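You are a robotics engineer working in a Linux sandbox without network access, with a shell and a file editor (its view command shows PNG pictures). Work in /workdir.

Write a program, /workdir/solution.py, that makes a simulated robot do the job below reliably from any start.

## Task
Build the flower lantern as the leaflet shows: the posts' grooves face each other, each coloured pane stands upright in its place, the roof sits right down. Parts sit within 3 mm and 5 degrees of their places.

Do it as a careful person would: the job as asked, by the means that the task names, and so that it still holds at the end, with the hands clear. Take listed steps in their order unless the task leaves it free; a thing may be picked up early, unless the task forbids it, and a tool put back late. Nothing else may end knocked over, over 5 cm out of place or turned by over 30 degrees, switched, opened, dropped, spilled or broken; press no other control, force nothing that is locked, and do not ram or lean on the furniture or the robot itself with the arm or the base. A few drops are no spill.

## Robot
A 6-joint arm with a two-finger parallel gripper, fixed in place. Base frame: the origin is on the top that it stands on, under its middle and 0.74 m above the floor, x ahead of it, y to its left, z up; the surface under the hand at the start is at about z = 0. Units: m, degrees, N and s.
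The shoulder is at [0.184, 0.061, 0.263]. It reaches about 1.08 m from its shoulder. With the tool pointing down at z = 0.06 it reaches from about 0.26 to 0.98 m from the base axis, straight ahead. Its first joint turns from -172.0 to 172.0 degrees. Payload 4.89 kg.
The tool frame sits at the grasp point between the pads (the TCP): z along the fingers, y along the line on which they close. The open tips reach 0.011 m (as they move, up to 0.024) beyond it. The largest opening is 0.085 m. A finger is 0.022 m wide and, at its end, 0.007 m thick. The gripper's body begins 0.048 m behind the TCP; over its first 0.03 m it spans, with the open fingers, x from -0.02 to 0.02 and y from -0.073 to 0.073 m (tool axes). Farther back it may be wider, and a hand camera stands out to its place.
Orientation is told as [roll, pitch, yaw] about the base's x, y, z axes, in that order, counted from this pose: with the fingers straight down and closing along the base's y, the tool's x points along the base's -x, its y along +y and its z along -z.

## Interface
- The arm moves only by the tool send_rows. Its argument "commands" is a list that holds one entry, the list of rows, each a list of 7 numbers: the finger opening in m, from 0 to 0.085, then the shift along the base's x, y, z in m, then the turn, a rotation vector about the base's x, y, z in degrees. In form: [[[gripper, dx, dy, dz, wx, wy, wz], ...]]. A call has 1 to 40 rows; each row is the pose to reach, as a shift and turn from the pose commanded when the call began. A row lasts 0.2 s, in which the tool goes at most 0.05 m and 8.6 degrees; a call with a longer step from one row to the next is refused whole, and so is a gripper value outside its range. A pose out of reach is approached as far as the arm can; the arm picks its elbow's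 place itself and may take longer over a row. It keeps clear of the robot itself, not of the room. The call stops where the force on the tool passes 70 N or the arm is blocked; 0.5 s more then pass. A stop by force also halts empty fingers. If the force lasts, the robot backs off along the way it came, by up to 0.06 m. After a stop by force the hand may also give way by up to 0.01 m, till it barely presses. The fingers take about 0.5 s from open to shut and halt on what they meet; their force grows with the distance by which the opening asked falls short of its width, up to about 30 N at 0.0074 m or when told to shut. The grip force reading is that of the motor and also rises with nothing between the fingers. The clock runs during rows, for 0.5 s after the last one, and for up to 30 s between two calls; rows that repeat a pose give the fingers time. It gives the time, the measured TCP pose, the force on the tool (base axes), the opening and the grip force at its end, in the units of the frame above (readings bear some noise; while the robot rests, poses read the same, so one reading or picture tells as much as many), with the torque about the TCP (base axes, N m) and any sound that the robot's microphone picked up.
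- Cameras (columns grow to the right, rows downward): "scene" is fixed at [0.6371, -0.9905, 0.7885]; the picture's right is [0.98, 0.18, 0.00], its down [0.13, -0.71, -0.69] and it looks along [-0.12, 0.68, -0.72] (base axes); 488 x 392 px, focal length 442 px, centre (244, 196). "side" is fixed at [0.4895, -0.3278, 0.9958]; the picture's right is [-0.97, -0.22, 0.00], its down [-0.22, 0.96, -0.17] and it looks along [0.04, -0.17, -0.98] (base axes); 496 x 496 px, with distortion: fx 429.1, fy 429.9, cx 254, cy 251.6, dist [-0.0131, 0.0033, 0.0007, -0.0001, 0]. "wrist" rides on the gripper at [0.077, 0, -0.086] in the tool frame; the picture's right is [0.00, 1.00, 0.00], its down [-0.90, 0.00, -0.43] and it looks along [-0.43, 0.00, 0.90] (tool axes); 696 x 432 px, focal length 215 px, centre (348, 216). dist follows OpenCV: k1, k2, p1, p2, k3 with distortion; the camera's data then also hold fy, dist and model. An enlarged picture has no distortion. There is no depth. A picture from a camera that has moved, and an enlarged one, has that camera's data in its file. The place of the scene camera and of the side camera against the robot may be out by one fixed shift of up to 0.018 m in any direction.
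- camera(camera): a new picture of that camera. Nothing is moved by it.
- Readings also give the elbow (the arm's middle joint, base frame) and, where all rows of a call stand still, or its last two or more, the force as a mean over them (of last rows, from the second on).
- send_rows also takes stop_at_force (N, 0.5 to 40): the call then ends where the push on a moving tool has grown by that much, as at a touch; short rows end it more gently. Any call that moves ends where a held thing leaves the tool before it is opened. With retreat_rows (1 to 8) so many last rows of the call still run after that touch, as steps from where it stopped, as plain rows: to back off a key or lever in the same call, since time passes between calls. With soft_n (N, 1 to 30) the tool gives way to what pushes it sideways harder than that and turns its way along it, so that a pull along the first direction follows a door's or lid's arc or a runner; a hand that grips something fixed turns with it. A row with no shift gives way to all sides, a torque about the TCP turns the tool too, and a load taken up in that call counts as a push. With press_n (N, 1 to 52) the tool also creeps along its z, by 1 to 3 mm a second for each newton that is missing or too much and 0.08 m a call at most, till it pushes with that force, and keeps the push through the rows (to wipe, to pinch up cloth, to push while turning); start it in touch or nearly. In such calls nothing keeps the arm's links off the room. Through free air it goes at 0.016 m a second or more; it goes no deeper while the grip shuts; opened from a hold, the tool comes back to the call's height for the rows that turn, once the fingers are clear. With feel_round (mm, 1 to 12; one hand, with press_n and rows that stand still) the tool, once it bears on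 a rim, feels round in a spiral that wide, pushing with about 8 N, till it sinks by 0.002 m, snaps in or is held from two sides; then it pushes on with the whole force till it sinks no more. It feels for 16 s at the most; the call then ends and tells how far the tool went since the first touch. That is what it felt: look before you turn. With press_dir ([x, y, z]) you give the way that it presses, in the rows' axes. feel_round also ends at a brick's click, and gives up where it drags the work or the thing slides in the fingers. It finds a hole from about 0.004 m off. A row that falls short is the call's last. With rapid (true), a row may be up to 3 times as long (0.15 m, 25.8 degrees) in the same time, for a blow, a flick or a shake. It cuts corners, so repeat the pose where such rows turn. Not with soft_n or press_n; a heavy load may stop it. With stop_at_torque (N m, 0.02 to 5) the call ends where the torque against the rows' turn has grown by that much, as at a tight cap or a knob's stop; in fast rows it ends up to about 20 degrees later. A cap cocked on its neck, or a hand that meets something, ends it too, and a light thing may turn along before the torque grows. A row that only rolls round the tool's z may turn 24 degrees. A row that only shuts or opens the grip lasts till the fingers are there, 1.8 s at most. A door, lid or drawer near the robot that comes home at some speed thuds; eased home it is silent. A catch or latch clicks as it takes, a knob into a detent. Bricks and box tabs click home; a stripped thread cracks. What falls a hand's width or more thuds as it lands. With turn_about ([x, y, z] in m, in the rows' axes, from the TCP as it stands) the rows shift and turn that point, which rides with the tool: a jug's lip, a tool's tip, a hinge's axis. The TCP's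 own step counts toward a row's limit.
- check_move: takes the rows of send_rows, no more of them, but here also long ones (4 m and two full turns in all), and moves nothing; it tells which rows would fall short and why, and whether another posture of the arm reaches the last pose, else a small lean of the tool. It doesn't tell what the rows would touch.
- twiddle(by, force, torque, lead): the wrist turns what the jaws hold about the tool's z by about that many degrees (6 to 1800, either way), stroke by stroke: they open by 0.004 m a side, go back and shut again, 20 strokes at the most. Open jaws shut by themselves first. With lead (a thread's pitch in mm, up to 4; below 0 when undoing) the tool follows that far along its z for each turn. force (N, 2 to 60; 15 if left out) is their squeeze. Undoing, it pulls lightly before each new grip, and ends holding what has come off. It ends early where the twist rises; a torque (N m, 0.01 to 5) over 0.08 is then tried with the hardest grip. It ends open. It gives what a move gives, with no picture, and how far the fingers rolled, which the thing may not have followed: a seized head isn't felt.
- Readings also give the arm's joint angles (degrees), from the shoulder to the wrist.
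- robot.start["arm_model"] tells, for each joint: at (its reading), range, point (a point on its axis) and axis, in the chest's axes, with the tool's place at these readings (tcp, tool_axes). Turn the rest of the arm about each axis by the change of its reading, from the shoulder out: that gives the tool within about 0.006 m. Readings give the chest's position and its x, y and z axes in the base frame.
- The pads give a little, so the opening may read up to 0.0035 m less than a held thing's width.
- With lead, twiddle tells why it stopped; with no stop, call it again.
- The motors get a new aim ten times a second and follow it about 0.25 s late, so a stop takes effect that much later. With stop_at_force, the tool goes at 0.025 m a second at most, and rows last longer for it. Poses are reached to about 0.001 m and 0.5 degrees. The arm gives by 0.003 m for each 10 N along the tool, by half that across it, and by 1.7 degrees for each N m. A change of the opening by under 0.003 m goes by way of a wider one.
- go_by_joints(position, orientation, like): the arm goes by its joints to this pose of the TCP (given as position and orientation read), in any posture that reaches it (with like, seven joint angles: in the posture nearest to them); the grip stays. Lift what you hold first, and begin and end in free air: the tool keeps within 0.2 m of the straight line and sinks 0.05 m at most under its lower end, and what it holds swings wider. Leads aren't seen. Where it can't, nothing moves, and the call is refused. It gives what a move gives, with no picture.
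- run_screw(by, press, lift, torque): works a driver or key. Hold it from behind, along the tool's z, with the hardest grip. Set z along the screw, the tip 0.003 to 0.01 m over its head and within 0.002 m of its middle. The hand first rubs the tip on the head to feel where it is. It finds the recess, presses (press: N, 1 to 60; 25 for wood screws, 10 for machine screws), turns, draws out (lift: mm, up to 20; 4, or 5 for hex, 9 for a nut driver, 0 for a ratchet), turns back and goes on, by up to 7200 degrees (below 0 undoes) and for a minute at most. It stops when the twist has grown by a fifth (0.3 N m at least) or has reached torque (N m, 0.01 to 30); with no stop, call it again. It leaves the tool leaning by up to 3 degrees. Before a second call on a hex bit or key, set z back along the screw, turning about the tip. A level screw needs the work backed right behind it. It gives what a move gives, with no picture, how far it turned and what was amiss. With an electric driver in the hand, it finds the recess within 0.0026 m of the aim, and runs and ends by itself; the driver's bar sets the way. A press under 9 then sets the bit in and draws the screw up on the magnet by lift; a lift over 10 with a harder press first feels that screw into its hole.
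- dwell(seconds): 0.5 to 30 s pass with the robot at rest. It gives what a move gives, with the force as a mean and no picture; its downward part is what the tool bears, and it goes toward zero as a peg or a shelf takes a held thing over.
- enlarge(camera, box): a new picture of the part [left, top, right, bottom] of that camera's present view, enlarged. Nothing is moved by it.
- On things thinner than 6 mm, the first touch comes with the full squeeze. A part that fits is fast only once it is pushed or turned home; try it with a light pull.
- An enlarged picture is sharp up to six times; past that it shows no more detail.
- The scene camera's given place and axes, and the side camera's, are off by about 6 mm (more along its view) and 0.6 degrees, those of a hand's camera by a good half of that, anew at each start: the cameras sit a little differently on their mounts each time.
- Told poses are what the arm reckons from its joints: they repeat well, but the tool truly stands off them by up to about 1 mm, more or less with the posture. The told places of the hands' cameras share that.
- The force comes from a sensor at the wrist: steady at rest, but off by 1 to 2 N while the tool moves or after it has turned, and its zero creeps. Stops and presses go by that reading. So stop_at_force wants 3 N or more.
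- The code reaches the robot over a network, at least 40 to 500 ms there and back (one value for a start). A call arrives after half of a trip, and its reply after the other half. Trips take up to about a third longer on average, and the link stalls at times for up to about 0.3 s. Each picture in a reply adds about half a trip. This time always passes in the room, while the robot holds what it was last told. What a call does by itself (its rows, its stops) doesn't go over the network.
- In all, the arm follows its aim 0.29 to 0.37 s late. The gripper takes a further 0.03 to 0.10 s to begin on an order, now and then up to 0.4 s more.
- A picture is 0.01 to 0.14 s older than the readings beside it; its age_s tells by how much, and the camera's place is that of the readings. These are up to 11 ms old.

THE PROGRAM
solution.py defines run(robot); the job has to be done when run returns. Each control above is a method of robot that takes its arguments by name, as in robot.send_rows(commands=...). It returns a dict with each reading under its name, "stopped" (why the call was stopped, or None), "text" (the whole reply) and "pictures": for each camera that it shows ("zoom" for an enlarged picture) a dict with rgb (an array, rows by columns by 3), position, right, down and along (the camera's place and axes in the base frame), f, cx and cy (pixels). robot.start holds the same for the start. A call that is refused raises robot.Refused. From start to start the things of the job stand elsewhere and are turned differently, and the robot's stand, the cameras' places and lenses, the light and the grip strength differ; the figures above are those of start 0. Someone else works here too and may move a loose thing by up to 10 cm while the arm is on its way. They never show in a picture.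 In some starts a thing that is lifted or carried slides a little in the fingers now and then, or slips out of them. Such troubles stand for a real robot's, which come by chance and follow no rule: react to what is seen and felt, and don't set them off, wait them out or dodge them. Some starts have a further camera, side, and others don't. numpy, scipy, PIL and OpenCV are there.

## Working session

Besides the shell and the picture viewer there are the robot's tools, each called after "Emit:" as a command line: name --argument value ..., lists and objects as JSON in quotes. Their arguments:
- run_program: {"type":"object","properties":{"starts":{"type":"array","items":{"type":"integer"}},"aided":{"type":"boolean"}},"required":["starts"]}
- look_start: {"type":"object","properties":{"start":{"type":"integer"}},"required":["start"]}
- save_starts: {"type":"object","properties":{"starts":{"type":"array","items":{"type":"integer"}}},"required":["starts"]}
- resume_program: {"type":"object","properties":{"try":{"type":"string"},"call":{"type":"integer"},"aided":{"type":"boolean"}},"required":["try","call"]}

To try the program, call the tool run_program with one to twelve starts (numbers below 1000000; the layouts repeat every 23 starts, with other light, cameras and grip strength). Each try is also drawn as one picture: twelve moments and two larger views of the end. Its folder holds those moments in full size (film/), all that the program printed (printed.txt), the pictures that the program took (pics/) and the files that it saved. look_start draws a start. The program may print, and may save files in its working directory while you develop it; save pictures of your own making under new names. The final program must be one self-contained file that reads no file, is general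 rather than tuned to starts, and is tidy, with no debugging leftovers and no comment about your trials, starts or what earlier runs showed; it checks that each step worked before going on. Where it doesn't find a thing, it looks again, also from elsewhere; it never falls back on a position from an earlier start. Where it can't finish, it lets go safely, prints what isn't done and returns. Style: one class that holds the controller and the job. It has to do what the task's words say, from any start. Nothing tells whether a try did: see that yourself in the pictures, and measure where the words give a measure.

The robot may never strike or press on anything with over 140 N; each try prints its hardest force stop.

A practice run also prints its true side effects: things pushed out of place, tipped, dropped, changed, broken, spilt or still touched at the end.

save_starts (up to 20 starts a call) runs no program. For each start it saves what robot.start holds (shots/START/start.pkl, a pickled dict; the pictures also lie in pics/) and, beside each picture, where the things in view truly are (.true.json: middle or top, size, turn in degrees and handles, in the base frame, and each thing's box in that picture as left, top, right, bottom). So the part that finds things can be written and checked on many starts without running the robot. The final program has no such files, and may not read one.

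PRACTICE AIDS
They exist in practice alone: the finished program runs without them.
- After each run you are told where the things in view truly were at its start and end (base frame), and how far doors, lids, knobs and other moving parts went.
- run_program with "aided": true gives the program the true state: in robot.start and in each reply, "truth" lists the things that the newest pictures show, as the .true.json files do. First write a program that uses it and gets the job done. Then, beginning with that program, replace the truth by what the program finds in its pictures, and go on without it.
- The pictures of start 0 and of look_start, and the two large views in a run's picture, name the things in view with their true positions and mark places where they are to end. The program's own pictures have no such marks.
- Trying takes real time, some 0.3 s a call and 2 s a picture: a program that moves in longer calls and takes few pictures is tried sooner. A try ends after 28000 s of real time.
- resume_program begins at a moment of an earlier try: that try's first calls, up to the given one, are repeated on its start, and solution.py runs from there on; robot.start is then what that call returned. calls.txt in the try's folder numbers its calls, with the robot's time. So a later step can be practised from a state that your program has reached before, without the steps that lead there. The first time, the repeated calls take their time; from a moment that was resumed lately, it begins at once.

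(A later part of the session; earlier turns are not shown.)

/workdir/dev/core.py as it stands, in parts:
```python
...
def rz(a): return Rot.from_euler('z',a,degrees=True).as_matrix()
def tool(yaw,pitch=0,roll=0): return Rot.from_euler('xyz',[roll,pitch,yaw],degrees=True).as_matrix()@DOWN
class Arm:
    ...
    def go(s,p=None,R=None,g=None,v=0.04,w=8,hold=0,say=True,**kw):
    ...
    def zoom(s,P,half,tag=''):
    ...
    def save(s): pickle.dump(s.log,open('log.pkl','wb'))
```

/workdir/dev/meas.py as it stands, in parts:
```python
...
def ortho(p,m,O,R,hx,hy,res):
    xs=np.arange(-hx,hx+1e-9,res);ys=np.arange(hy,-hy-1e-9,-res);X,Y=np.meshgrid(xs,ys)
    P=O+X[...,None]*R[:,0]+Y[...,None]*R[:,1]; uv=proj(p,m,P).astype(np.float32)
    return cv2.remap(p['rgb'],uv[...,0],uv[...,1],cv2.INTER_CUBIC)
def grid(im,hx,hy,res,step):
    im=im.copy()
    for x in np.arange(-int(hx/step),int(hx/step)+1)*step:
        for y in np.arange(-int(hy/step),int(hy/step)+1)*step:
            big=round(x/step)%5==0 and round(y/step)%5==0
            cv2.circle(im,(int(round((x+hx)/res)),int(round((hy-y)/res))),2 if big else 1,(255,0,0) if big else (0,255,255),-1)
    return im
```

```bash
cd /workdir
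grep -h -e CAL -e cams runs/007_*/printed.txt | cut -c1-230; cat > /tmp/t.py <<'E'
import pickle,glob,numpy as np
from scipy.spatial.transform import Rotation as Rot
np.set_printoptions(precision=1,suppress=True)
for d in sorted(glob.glob('runs/007_*')):
    log=pickle.load(open(d+'/log.pkl','rb')); tr=log[0][1]
    print(d)
    cur=[];out=[]
    for r in tr:
        p=np.array(r['position']);R=Rot.from_euler('xyz',r['orientation'],degrees=True).as_matrix()@np.diag([-1,1,-1])
        left='left the' in r['text']
        if r['grasp_force']>10 and not left and r['gripper_width']>.001:
            T=[t for t in r['truth'] if any(k in t['name'] for k in('post','pane','candle','roof'))]
            if not T: continue
            t=min(T,key=lambda t:np.linalg.norm(np.array(t['centre'])-p+[0,0,.04]))
            q=R.T@(t['centre']-p)*1e3
            if abs(q[1])<10 and abs(q[0])<25: cur.append((t['name'],q,t['tilt'],r['time']))
        else:
            if cur:
                Q=np.array([c[1] for c in cur])
                if np.ptp(Q,axis=0).max()>1.6 or max(c[2] for c in cur)>0: print('   slide',cur[0][0],[(c[1].round(0).tolist(),c[2]) for c in cur])
            cur=[]
        if left: print('   LEFT',r['time'],p*1e3,r['stopped'][:20])
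E
python3 /tmp/t.py
```

```text
cams {'scene': ((392, 488, 3), 538.5, None), 'wrist': ((432, 696, 3), 215.2, None), 'side': ((496, 496, 3), 484.6, array([-0.0131,  0.0033,  0.0007, -0.0001,  0.    ]))}
CAL [-1.6889 -5.1339  6.0313] [-0.3923  0.3557  0.2972] [0.2226 1.1281] -44.89904775725116 0.24083182704352418
cams {'scene': ((392, 488, 3), 476.2, None), 'wrist': ((432, 696, 3), 215.2, None), 'side': ((496, 496, 3), 470.4, array([-0.0131,  0.0033,  0.0007, -0.0001,  0.    ]))}
CAL [-0.2246  0.549  -5.0111] [-0.2969 -0.1105  0.6959] [0.5626 1.1388] -44.309941518147056 0.30762755306116835
cams {'scene': ((392, 488, 3), 538.5, None), 'wrist': ((432, 696, 3), 215.2, None), 'side': ((496, 496, 3), 564.8, array([-0.0131,  0.0033,  0.0007, -0.0001,  0.    ]))}
CAL [-0.1152 -2.9525 -1.1728] [-0.1683 -0.2402  0.6658] [-0.0726 -0.1916] -44.4816180436028 0.1960885185116574
cams {'scene': ((392, 488, 3), 452.8, None), 'wrist': ((432, 696, 3), 215.2, None), 'side': ((496, 496, 3), 511.5, array([-0.0131,  0.0033,  0.0007, -0.0001,  0.    ]))}
CAL [-2.2596 -1.4989  7.3513] [-0.1391 -0.2718 -0.0433] [-0.1018 -0.1869] -45.09749355624278 0.16852907593752983
cams {'scene': ((392, 488, 3), 455.9, None), 'wrist': ((432, 696, 3), 215.2, None), 'side': ((496, 496, 3), 663.3, array([-0.0131,  0.0033,  0.0007, -0.0001,  0.    ]))}
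CAL [ 1.5243 -0.5647 -1.6244] [ 0.1168 -0.0743 -0.294 ] [0.0812 0.3664] -45.31702648010609 0.18076542513388888
cams {'scene': ((392, 488, 3), 487.7, None), 'wrist': ((432, 696, 3), 215.2, None), 'side': ((496, 496, 3), 494.2, array([-0.0131,  0.0033,  0.0007, -0.0001,  0.    ]))}
CAL [ 2.5358 -3.7202 -0.5981] [ 0.3419 -0.1792 -0.0411] [-1.1496 -0.1961] -45.5808430500182 0.19981367581215456
cams {'scene': ((392, 488, 3), 418.5, None), 'wrist': ((432, 696, 3), 215.2, None), 'side': ((496, 496, 3), 428.6, array([-0.0131,  0.0033,  0.0007, -0.0001,  0.    ]))}
CAL [-1.4588  1.6414  6.3752] [-0.0402 -0.1404  0.7707] [ 1.0464 -0.6129] -44.75950268905044 0.24290570395127223
cams {'scene': ((392, 488, 3), 440.3, None), 'wrist': ((432, 696, 3), 215.2, None), 'side': ((496, 496, 3), 444.7, array([-0.0131,  0.0033,  0.0007, -0.0001,  0.    ]))}
CAL [ 1.7056 -2.1367 -0.8531] [-0.3148 -0.0327 -0.0138] [ 0.1567 -0.1158] -45.045911103284006 0.1803749715019926
cams {'scene': ((392, 488, 3), 485.0, None), 'wrist': ((432, 696, 3), 215.2, None), 'side': ((496, 496, 3), 499.6, array([-0.0131,  0.0033,  0.0007, -0.0001,  0.    ]))}
CAL [-2.0545 -2.2297 -7.3018] [ 0.1976  0.1375 -0.0162] [0.6092 0.3018] -45.02525548779272 0.1369320322898273
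cams {'scene': ((392, 488, 3), 474.8, None), 'wrist': ((432, 696, 3), 215.2, None), 'side': ((496, 496, 3), 663.3, array([-0.0131,  0.0033,  0.0007, -0.0001,  0.    ]))}
CAL [-3.0828 -1.2912  1.4436] [-0.3045  0.2385  0.8475] [ 0.9557 -0.4639] -44.287676575961925 0.16713299383998245
cams {'scene': ((392, 488, 3), 538.5, None), 'wrist': ((432, 696, 3), 215.2, None), 'side': ((496, 496, 3), 663.3, array([-0.0131,  0.0033,  0.0007, -0.0001,  0.    ]))}
CAL [ 1.8284 -0.7491 -0.5725] [0.1617 0.1287 0.1597] [-0.3541 -0.479 ] -44.840891396069594 0.19311796249992325
cams {'scene': ((392, 488, 3), 463.7, None), 'wrist': ((432, 696, 3), 215.2, None), 'side': ((496, 496, 3), 458.8, array([-0.0131,  0.0033,  0.0007, -0.0001,  0.    ]))}
CAL [-0.6681 -4.0165 -3.02  ] [-0.1199 -0.1935 -0.1461] [0.1915 0.5534] -44.73426804082461 0.1820663480604949
runs/007_start101
   slide lantern post [([-1.0, -0.0, 52.0], 0), ([-0.0, -0.0, 53.0], 0), ([0.0, -0.0, 53.0], 0), ([-0.0, 0.0, 53.0], 0), ([1.0, -1.0, 52.0], 1)]
   slide lantern post [([-1.0, 0.0, 52.0], 0), ([-2.0, -0.0, 53.0], 0), ([-1.0, -1.0, 52.0], 0), ([-2.0, -0.0, 52.0], 0), ([-2.0, 0.0, 52.0], 1)]
   slide green flower pane [([-1.0, -0.0, 43.0], 1), ([-1.0, 0.0, 44.0], 0), ([-0.0, -0.0, 43.0], 0), ([-0.0, -0.0, 43.0], 0)]
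runs/007_start102
   slide lantern post [([-0.0, -0.0, 52.0], 0), ([-1.0, -1.0, 53.0], 0), ([-1.0, -1.0, 54.0], 0), ([-1.0, -1.0, 54.0], 0), ([-1.0, -0.0, 54.0], 0)]
   slide lantern post [([-1.0, -1.0, 52.0], 0), ([-1.0, -1.0, 53.0], 0), ([-2.0, -0.0, 54.0], 0), ([-1.0, -1.0, 57.0], 0), ([-1.0, -0.0, 56.0], 1)]
   slide green flower pane [([-8.0, -0.0, 43.0], 0), ([-9.0, 0.0, 44.0], 1), ([-9.0, 0.0, 43.0], 1), ([-8.0, -0.0, 44.0], 1)]
   slide blue flower pane [([-8.0, -0.0, 42.0], 1), ([-8.0, 0.0, 43.0], 1), ([-7.0, -0.0, 43.0], 0), ([-7.0, 0.0, 43.0], 0)]
   slide yellow flower pane [([-12.0, -1.0, 43.0], 1), ([-12.0, -1.0, 43.0], 1), ([-11.0, -0.0, 44.0], 0), ([-11.0, -1.0, 43.0], 1)]
   slide pink flower pane [([0.0, 0.0, 43.0], 0), ([-0.0, -1.0, 43.0], 1), ([-0.0, 0.0, 44.0], 0), ([-1.0, -0.0, 43.0], 0)]
runs/007_start103
   slide green flower pane [([-9.0, -0.0, 43.0], 1)]
   LEFT 141.6 [ 710.4 -624.3  232.6] stopped in row 1: th
runs/007_start104
   slide battery candle [([0.0, 0.0, 3.0], 20)]
   LEFT 40.5 [ 462.4 -487.   195.1] stopped in row 7: th
   slide lantern post [([-0.0, 0.0, 52.0], 1), ([-0.0, 0.0, 52.0], 1), ([-0.0, 0.0, 52.0], 1), ([0.0, 1.0, 52.0], 1), ([0.0, 0.0, 52.0], 1)]
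   slide lantern post [([-1.0, 0.0, 52.0], 0), ([-1.0, -0.0, 52.0], 0), ([-1.0, 0.0, 54.0], 0), ([-1.0, -0.0, 54.0], 0), ([-1.0, -0.0, 53.0], 0)]
   slide lantern post [([-1.0, 0.0, 52.0], 1), ([0.0, -0.0, 52.0], 1), ([-0.0, 0.0, 52.0], 1), ([-1.0, -0.0, 53.0], 1), ([0.0, 0.0, 52.0], 0)]
   slide blue flower pane [([-0.0, 1.0, 43.0], 0), ([-0.0, 1.0, 44.0], 0), ([-0.0, 0.0, 44.0], 1), ([-0.0, 0.0, 43.0], 1)]
   slide pink flower pane [([1.0, 1.0, 43.0], 0), ([0.0, -0.0, 43.0], 1), ([-0.0, 0.0, 43.0], 1), ([-0.0, 0.0, 43.0], 0)]
runs/007_start105
   slide battery candle [([0.0, 0.0, 4.0], 19), ([-0.0, 1.0, 4.0], 19), ([-0.0, 1.0, 4.0], 19), ([-0.0, 1.0, 4.0], 19), ([-0.0, 1.0, 4.0], 19)]
runs/007_start106
   slide lantern post [([-1.0, 0.0, 52.0], 0), ([-1.0, 0.0, 52.0], 0), ([-2.0, 0.0, 53.0], 0), ([-2.0, -0.0, 54.0], 0), ([-2.0, 0.0, 53.0], 1)]
runs/007_start108
runs/007_start109
   slide lantern post [([-0.0, -1.0, 52.0], 0), ([0.0, 0.0, 53.0], 0), ([-0.0, -0.0, 53.0], 0), ([-0.0, -0.0, 52.0], 0), ([1.0, 0.0, 52.0], 1)]
   slide lantern post [([-0.0, 0.0, 52.0], 0), ([-0.0, -0.0, 54.0], 0), ([-0.0, 0.0, 54.0], 0), ([-0.0, -0.0, 54.0], 0), ([0.0, 0.0, 53.0], 0)]
   slide lantern post [([1.0, 0.0, 52.0], 0), ([1.0, 0.0, 53.0], 0), ([-0.0, 0.0, 53.0], 0), ([0.0, 0.0, 53.0], 0), ([1.0, -0.0, 52.0], 1)]
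   LEFT 169.4 [ 604.4 -676.4  231.5] stopped in row 8: th
runs/007_start110
   slide battery candle [([-0.0, 0.0, 3.0], 18), ([0.0, -0.0, 3.0], 18), ([0.0, -0.0, 3.0], 18), ([1.0, 0.0, 3.0], 18), ([0.0, 0.0, 3.0], 18)]
runs/007_start111
   slide battery candle [([-0.0, -0.0, 10.0], 0), ([-0.0, 0.0, 15.0], 0), ([-1.0, 0.0, 15.0], 0), ([-0.0, -0.0, 16.0], 0), ([-0.0, 0.0, 15.0], 0)]
   LEFT 116.8 [ 749.5 -589.1  211.3] stopped in row 6: th
   slide blue flower pane [([-5.0, 0.0, 42.0], 0), ([-5.0, -1.0, 42.0], 0), ([-4.0, -0.0, 43.0], 0), ([-4.0, 0.0, 43.0], 1)]
   slide yellow flower pane [([-6.0, -0.0, 43.0], 0), ([-5.0, 0.0, 44.0], 0), ([-7.0, 0.0, 44.0], 1), ([-6.0, -0.0, 43.0], 1)]
   LEFT 172.1 [ 716.4 -632.2  222.9] stopped in row 7: th
   LEFT 199.5 [ 518.9 -383.4  250.1] stopped in row 3: th
runs/007_start112
   slide lantern post [([-0.0, -0.0, 52.0], 0), ([-0.0, -0.0, 53.0], 0), ([-0.0, -0.0, 52.0], 0), ([-1.0, 1.0, 54.0], 0), ([-0.0, 0.0, 53.0], 0)]
   LEFT 112.9 [ 792.  -488.7  234.9] stopped in row 8: th
   slide blue flower pane [([-1.0, 1.0, 42.0], 0), ([-1.0, 1.0, 42.0], 0), ([-1.0, 0.0, 50.0], 1), ([-1.0, -0.0, 49.0], 1)]
   slide pink flower pane [([-0.0, 1.0, 43.0], 0), ([-0.0, 1.0, 46.0], 0), ([0.0, 0.0, 46.0], 0), ([0.0, 0.0, 46.0], 0)]
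runs/007_start113
   slide lantern post [([-1.0, -1.0, 52.0], 0), ([-1.0, -1.0, 53.0], 0), ([-1.0, -1.0, 52.0], 0), ([-1.0, -0.0, 53.0], 0), ([-0.0, -1.0, 52.0], 1)]
   slide lantern post [([-1.0, -1.0, 52.0], 0), ([-1.0, -1.0, 53.0], 0), ([-1.0, -1.0, 52.0], 0), ([-1.0, -1.0, 52.0], 0), ([-0.0, -1.0, 51.0], 1)]
```

```bash
cd /workdir; cat > /tmp/t.py <<'E'
import pickle,glob,numpy as np
np.set_printoptions(precision=3,suppress=True)
for d in sorted(glob.glob('runs/007_*')):
    log=pickle.load(open(d+'/log.pkl','rb')); tr=log[0][1]
    prev={}
    for r in tr:
        for t in r['truth']:
            n=t['name']
            if 'post' in n: continue
            c=np.array(t['centre'])
            if n in prev and np.linalg.norm(c-prev[n])>.003 and np.linalg.norm(c-r['position'])>.075: print(d[-3:],r['time'],n,prev[n],c,t['tilt'],'hand',r['position'])
            prev[n]=c
    if d[-3:] in('104','109'):
        for i,r in enumerate(tr):
            if 'left the' in r['text']: print([ (q['time'],q['position'][2],q['gripper_width']) for q in tr[i-1:i+1]],[l for l in r['text'].split('\n') if 'heard' in l])
print(tr[5].keys())
E
python3 /tmp/t.py; python3 - <<'E'
import pickle,cv2,numpy as np,glob
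ims=[]
for s,tag in((101,'overview'),(104,'overview'),(108,'overview'),(105,'candle'),(106,'candle'),(111,'over2')):
    log=pickle.load(open(f'/workdir/runs/007_start{s}/log.pkl','rb'))
    im=[l for l in log if l[0]==tag][-1][4]['rgb'].copy(); cv2.putText(im,f'{s} {tag}',(5,20),0,.6,(255,0,0),2); ims.append(im)
cv2.imwrite('/tmp/a.png',np.vstack([np.hstack(ims[i:i+3]) for i in range(0,len(ims),3)])[...,::-1])
E
```

```text
102 136.2 battery candle [ 0.491 -0.569  0.067] [ 0.484 -0.571  0.067] 0 hand [0.5143, -0.5317, 0.1414]
102 136.2 lantern base [ 0.491 -0.57   0.029] [ 0.483 -0.572  0.029] 0 hand [0.5143, -0.5317, 0.1414]
102 138.9 green flower pane [ 0.526 -0.535  0.097] [ 0.524 -0.538  0.098] 0 hand [0.5206, -0.5386, 0.2094]
102 149.8 green flower pane [ 0.524 -0.537  0.098] [ 0.564 -0.458  0.017] 96 hand [0.4544, -0.5311, 0.2218]
102 149.8 battery candle [ 0.485 -0.571  0.067] [ 0.478 -0.549  0.067] 0 hand [0.4544, -0.5311, 0.2218]
102 149.8 lantern base [ 0.483 -0.571  0.029] [ 0.477 -0.549  0.029] 0 hand [0.4544, -0.5311, 0.2218]
102 157.0 blue flower pane [ 0.464 -0.53   0.097] [ 0.464 -0.544  0.082] 45 hand [0.461, -0.5379, 0.21]
102 176.1 yellow flower pane [ 0.528 -0.583  0.097] [ 0.573 -0.627  0.017] 94 hand [0.5205, -0.5982, 0.2102]
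102 187.1 yellow flower pane [ 0.573 -0.627  0.017] [ 0.572 -0.627  0.011] 90 hand [0.4586, -0.5974, 0.2216]
102 187.1 green flower pane [ 0.564 -0.457  0.017] [ 0.564 -0.458  0.011] 90 hand [0.4586, -0.5974, 0.2216]
102 187.1 blue flower pane [ 0.463 -0.544  0.082] [ 0.458 -0.55   0.082] 45 hand [0.4586, -0.5974, 0.2216]
102 187.1 battery candle [ 0.478 -0.55   0.067] [ 0.472 -0.558  0.067] 0 hand [0.4586, -0.5974, 0.2216]
102 187.1 lantern base [ 0.477 -0.549  0.029] [ 0.471 -0.557  0.029] 0 hand [0.4586, -0.5974, 0.2216]
102 188.7 blue flower pane [ 0.458 -0.55   0.082] [ 0.459 -0.553  0.082] 49 hand [0.4595, -0.5977, 0.2156]
102 189.9 pink flower pane [ 0.461 -0.599  0.173] [ 0.533 -0.606  0.083] 104 hand [0.4591, -0.5979, 0.2155]
102 189.9 blue flower pane [ 0.459 -0.553  0.082] [ 0.458 -0.55   0.082] 46 hand [0.4591, -0.5979, 0.2155]
102 191.4 pink flower pane [ 0.533 -0.606  0.083] [ 0.663 -0.637  0.035] 90 hand [0.4599, -0.5996, 0.2656]
103 140.7 green flower pane [ 0.72  -0.631  0.067] [ 0.708 -0.618  0.066] 71 hand [0.7109, -0.6244, 0.2324]
104 40.5 battery candle [ 0.462 -0.487  0.028] [ 0.434 -0.518  0.019] 91 hand [0.4624, -0.487, 0.1951]
[(38.5, 0.0311, 0.0376), (40.5, 0.1951, 0.0)] []
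[(167.3, 0.1093, 0.003), (169.4, 0.2315, 0.0)] []
111 138.8 battery candle [ 0.527 -0.535  0.067] [ 0.526 -0.527  0.067] 0 hand [0.4931, -0.4984, 0.2217]
111 138.8 lantern base [ 0.526 -0.535  0.029] [ 0.525 -0.526  0.029] 0 hand [0.4931, -0.4984, 0.2217]
111 145.7 blue flower pane [ 0.501 -0.5    0.097] [ 0.512 -0.518  0.082] 45 hand [0.4952, -0.5038, 0.2098]
111 161.4 blue flower pane [ 0.511 -0.517  0.082] [ 0.507 -0.515  0.082] 45 hand [0.5528, -0.5587, 0.1411]
111 161.4 battery candle [ 0.523 -0.524  0.067] [ 0.519 -0.522  0.067] 0 hand [0.5528, -0.5587, 0.1411]
111 161.4 lantern base [ 0.522 -0.523  0.029] [ 0.518 -0.521  0.029] 0 hand [0.5528, -0.5587, 0.1411]
111 162.5 blue flower pane [ 0.507 -0.515  0.082] [ 0.503 -0.51   0.084] 42 hand [0.5514, -0.5584, 0.1422]
111 162.5 lantern base [ 0.518 -0.521  0.029] [ 0.517 -0.518  0.029] 0 hand [0.5514, -0.5584, 0.1422]
111 164.0 yellow flower pane [ 0.562 -0.555  0.097] [ 0.606 -0.596  0.017] 96 hand [0.5557, -0.5639, 0.2092]
111 164.0 blue flower pane [ 0.503 -0.51   0.084] [ 0.504 -0.512  0.082] 45 hand [0.5557, -0.5639, 0.2092]
111 182.7 blue flower pane [ 0.504 -0.512  0.082] [ 0.51  -0.506  0.084] 41 hand [0.4966, -0.5656, 0.142]
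111 184.1 blue flower pane [ 0.51  -0.506  0.084] [ 0.51  -0.509  0.081] 46 hand [0.4961, -0.5633, 0.2095]
dict_keys(['stopped', 'text', 'time', 'position', 'orientation', 'ft_force', 'ft_torque', 'gripper_width', 'grasp_force', 'joint angles', 'elbow', "joints allow a turn about the tool's z of", 'chest position', 'chest axes', 'truth'])
```

View /tmp/a.png

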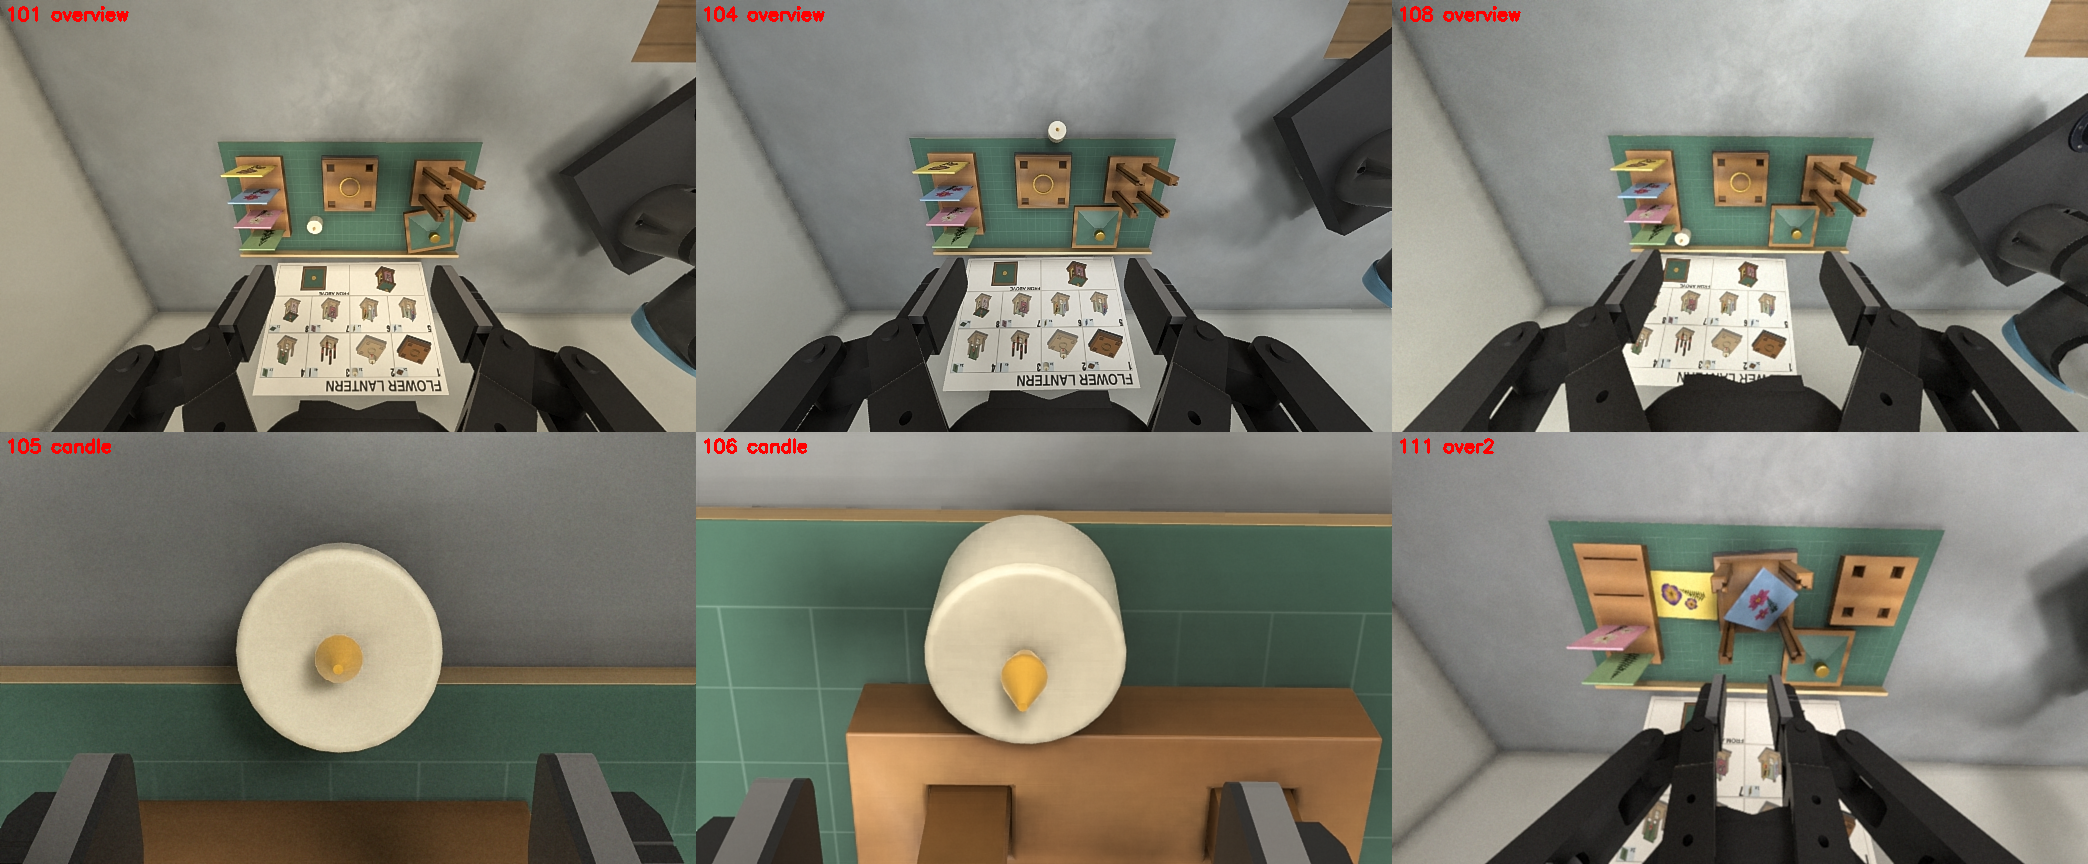

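```bash
cd /workdir
cat dev/core.py - > solution.py <<'E'
def run(robot):
    import sys; sys.stdout=open('out.txt','w')
    a=Arm(robot)
    S=robot.start['pictures']['scene']
    def shot(tag,P,half):
        A=np.array([S['right'],S['down'],S['along']]); q=A@(P-S['position']); u,v=S['cx']+S['f']*q[0]/q[2],S['cy']+S['f']*q[1]/q[2]
        h=S['f']*half/q[2]; w=h*488/392; u=np.clip(u,w,488-w); v=np.clip(v,h,392-h)
        r=robot.enlarge(camera='scene',box=[int(u-w),int(v-h),int(u+w),int(v+h)]); a.log.append((tag,a.p,a.R,a.w,r['pictures']['zoom']))
    P=np.array([.42,-.66,.24])
    a.go([.42,-.66,.32],tool(0))
    d=S['position']-(P+[0,.04,.06]); d/=np.linalg.norm(d); yaw=np.degrees(np.arctan2(d[1],d[0])); el=np.degrees(np.arcsin(d[2]))
    lean=Rot.from_rotvec(rz(yaw)@[0,-el,0],degrees=True).as_matrix()
    for spin in(90,0,-90):
        R=lean@tool(yaw+spin)
        for g in((.085,.045,.003) if spin==0 else (.045,)):
            a.go(P,R,g=g,hold=2); shot(f'{spin} {g}',a.p-R[:,2]*.075,.115)
        shot(f'{spin} far',a.p-R[:,2]*.14,.2)
    a.go(P+[0,0,.05],tool(-45),g=.085,hold=2)
    for g in(.085,.06,.038,.016):
        a.go(g=g); a.zoom(a.p+a.R@[0,0,.005],.033,'fing')
    a.save()
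E
```

```text
(no output)
```

Emit:
run_program --starts '[0]' --aided true

```text
start 0: the program ran to its end; ended at 26 s after 23 calls; force stops 0; side effects: none; picture: runs/008_start0/film.png
truly, at the start (base frame, m): lantern post middle [0.371, -0.287, 0.08], turned 45.0 degrees; lantern post middle [0.413, -0.33, 0.08], turned -45.0 degrees; lantern post middle [0.416, -0.241, 0.08], turned -135.0 degrees; lantern post middle [0.459, -0.284, 0.08], turned 135.0 degrees; pink flower pane middle [0.752, -0.528, 0.067], turned -45.0 degrees; yellow flower pane middle [0.675, -0.605, 0.067], turned -45.0 degrees; green flower pane middle [0.791, -0.489, 0.067], turned -45.0 degrees; blue flower pane middle [0.713, -0.566, 0.067], turned -45.0 degrees; battery candle middle [0.517, -0.609, 0.024], turned 115.0 degrees; lantern roof middle [0.552, -0.24, 0.038], turned -45.0 degrees; lantern base middle [0.561, -0.429, 0.029], turned -45.0 degrees; lantern work board middle [0.6, -0.39, 0.017], turned -45.0 degrees
truly, at the end (base frame, m): lantern post middle [0.371, -0.287, 0.08], turned 45.0 degrees; lantern post middle [0.413, -0.33, 0.08], turned -45.0 degrees; lantern post middle [0.416, -0.241, 0.08], turned -135.0 degrees; lantern post middle [0.459, -0.284, 0.08], turned 135.0 degrees; pink flower pane middle [0.752, -0.528, 0.067], turned -45.0 degrees; yellow flower pane middle [0.675, -0.605, 0.067], turned -45.0 degrees; green flower pane middle [0.791, -0.489, 0.067], turned -45.0 degrees; blue flower pane middle [0.713, -0.566, 0.067], turned -45.0 degrees; battery candle middle [0.517, -0.609, 0.024], turned 115.0 degrees; lantern roof middle [0.552, -0.24, 0.038], turned -45.0 degrees; lantern base middle [0.561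, -0.429, 0.029], turned -45.0 degrees; lantern work board middle [0.6, -0.39, 0.017], turned -45.0 degrees
```

Emit:
save_starts --starts '[29,52,75,98,121,144,167,190,213,236,38,61,84,107,130,153,176,199,222,245]'

```text
shots/29: start.pkl, pics/000_scene.true.json, pics/000_wrist.true.json, pics/000_side.true.json
shots/52: start.pkl, pics/000_scene.true.json, pics/000_wrist.true.json, pics/000_side.true.json
shots/75: start.pkl, pics/000_scene.true.json, pics/000_wrist.true.json, pics/000_side.true.json
shots/98: start.pkl, pics/000_scene.true.json, pics/000_wrist.true.json, pics/000_side.true.json
shots/121: start.pkl, pics/000_scene.true.json, pics/000_wrist.true.json, pics/000_side.true.json
shots/144: start.pkl, pics/000_scene.true.json, pics/000_wrist.true.json, pics/000_side.true.json
shots/167: start.pkl, pics/000_scene.true.json, pics/000_wrist.true.json, pics/000_side.true.json
shots/190: start.pkl, pics/000_scene.true.json, pics/000_wrist.true.json, pics/000_side.true.json
shots/213: start.pkl, pics/000_scene.true.json, pics/000_wrist.true.json, pics/000_side.true.json
shots/236: start.pkl, pics/000_scene.true.json, pics/000_wrist.true.json, pics/000_side.true.json
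shots/38: start.pkl, pics/000_scene.true.json, pics/000_wrist.true.json, pics/000_side.true.json
shots/61: start.pkl, pics/000_scene.true.json, pics/000_wrist.true.json, pics/000_side.true.json
shots/84: start.pkl, pics/000_scene.true.json, pics/000_wrist.true.json, pics/000_side.true.json
shots/107: start.pkl, pics/000_scene.true.json, pics/000_wrist.true.json, pics/000_side.true.json
shots/130: start.pkl, pics/000_scene.true.json, pics/000_wrist.true.json, pics/000_side.true.json
shots/153: start.pkl, pics/000_scene.true.json, pics/000_wrist.true.json, pics/000_side.true.json
shots/176: start.pkl, pics/000_scene.true.json, pics/000_wrist.true.json, pics/000_side.true.json
shots/199: start.pkl, pics/000_scene.true.json, pics/000_wrist.true.json, pics/000_side.true.json
shots/222: start.pkl, pics/000_scene.true.json, pics/000_wrist.true.json, pics/000_side.true.json
shots/245: start.pkl, pics/000_scene.true.json, pics/000_wrist.true.json, pics/000_side.true.json
```

```bash
cd /workdir; ls runs; cat > /tmp/s.py <<'E'
import pickle, json, glob, numpy as np
for s in [6,29, 52, 75, 98, 121, 144, 167, 190, 213, 236,15, 38, 61, 84, 107, 130, 153, 176, 199, 222, 245]:
    d=pickle.load(open(f'shots/{s}/start.pkl','rb'))
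    th={t['name']:t for f in glob.glob(f'shots/{s}/pics/*.true.json') for t in json.load(open(f))['things']}
    c=th.get('battery candle',{'centre':[0,0,0]})['centre']; y=th['yellow flower pane']
    print(s,c,round(np.hypot(c[0]-.06,c[1]),3),y['centre'],y['yaw'],list(d['pictures']))
E
python3 /tmp/s.py; cat > /tmp/h.py <<'E'
import sys,glob; sys.path.insert(0,'/workdir/dev')
from meas import *
log=pickle.load(open(sorted(glob.glob('runs/*_start0/log.pkl'))[-1],'rb'))
ims=[]
for tag,p,R,w,pic in log:
    if 'far' in tag or 'fing' in tag or tag.startswith('-90'): continue
    ax=R[:,1] if tag.startswith('0') else R[:,0]
    im=ortho(pic,np.zeros(6),p-R[:,2]*.05-R[:,2]*.0,np.c_[ax,-R[:,2]],.12,.15,.0003)
    im=(255*(im/255.)**.55).astype(np.uint8)
    ims.append(grid(im,.12,.15,.0003,.01)[:800])
cv2.imwrite('/tmp/a.png',np.vstack([np.hstack(ims[:2]),np.hstack(ims[2:])])[...,::-1])
E
python3 /tmp/h.py
```

```text
003_start2
004_start2
005_start0
006_start0
007_start101
007_start102
007_start103
007_start104
007_start105
007_start106
007_start108
007_start109
007_start110
007_start111
007_start112
007_start113
008_start0
6 [0.787, -0.617, 0.033] 0.954 [0.675, -0.605, 0.067] -45.0 ['scene', 'wrist', 'side']
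29 [0.787, -0.617, 0.033] 0.954 [0.675, -0.605, 0.067] -45.0 ['scene', 'wrist', 'side']
52 [0.787, -0.617, 0.033] 0.954 [0.675, -0.605, 0.067] -45.0 ['scene', 'wrist', 'side']
75 [0.787, -0.617, 0.033] 0.954 [0.675, -0.605, 0.067] -45.0 ['scene', 'wrist', 'side']
98 [0.787, -0.617, 0.033] 0.954 [0.675, -0.605, 0.067] -45.0 ['scene', 'wrist', 'side']
121 [0.787, -0.617, 0.033] 0.954 [0.675, -0.605, 0.067] -45.0 ['scene', 'wrist', 'side']
144 [0.787, -0.617, 0.033] 0.954 [0.675, -0.605, 0.067] -45.0 ['scene', 'wrist', 'side']
167 [0.787, -0.617, 0.033] 0.954 [0.675, -0.605, 0.067] -45.0 ['scene', 'wrist', 'side']
190 [0.787, -0.617, 0.033] 0.954 [0.675, -0.605, 0.067] -45.0 ['scene', 'wrist', 'side']
213 [0.787, -0.617, 0.033] 0.954 [0.675, -0.605, 0.067] -45.0 ['scene', 'wrist', 'side']
236 [0.787, -0.617, 0.033] 0.954 [0.675, -0.605, 0.067] -45.0 ['scene', 'wrist', 'side']
15 [0.684, -0.716, 0.033] 0.95 [0.604, -0.676, 0.067] -45.0 ['scene', 'wrist', 'side']
38 [0.684, -0.716, 0.033] 0.95 [0.604, -0.676, 0.067] -45.0 ['scene', 'wrist', 'side']
61 [0.684, -0.716, 0.033] 0.95 [0.604, -0.676, 0.067] -45.0 ['scene', 'wrist', 'side']
84 [0.684, -0.716, 0.033] 0.95 [0.604, -0.676, 0.067] -45.0 ['scene', 'wrist', 'side']
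107 [0.684, -0.716, 0.033] 0.95 [0.604, -0.676, 0.067] -45.0 ['scene', 'wrist', 'side']
130 [0.684, -0.716, 0.033] 0.95 [0.604, -0.676, 0.067] -45.0 ['scene', 'wrist', 'side']
153 [0.684, -0.716, 0.033] 0.95 [0.604, -0.676, 0.067] -45.0 ['scene', 'wrist', 'side']
176 [0.684, -0.716, 0.033] 0.95 [0.604, -0.676, 0.067] -45.0 ['scene', 'wrist', 'side']
199 [0.684, -0.716, 0.033] 0.95 [0.604, -0.676, 0.067] -45.0 ['scene', 'wrist', 'side']
222 [0.684, -0.716, 0.033] 0.95 [0.604, -0.676, 0.067] -45.0 ['scene', 'wrist', 'side']
245 [0.684, -0.716, 0.033] 0.95 [0.604, -0.676, 0.067] -45.0 ['scene', 'wrist', 'side']
```

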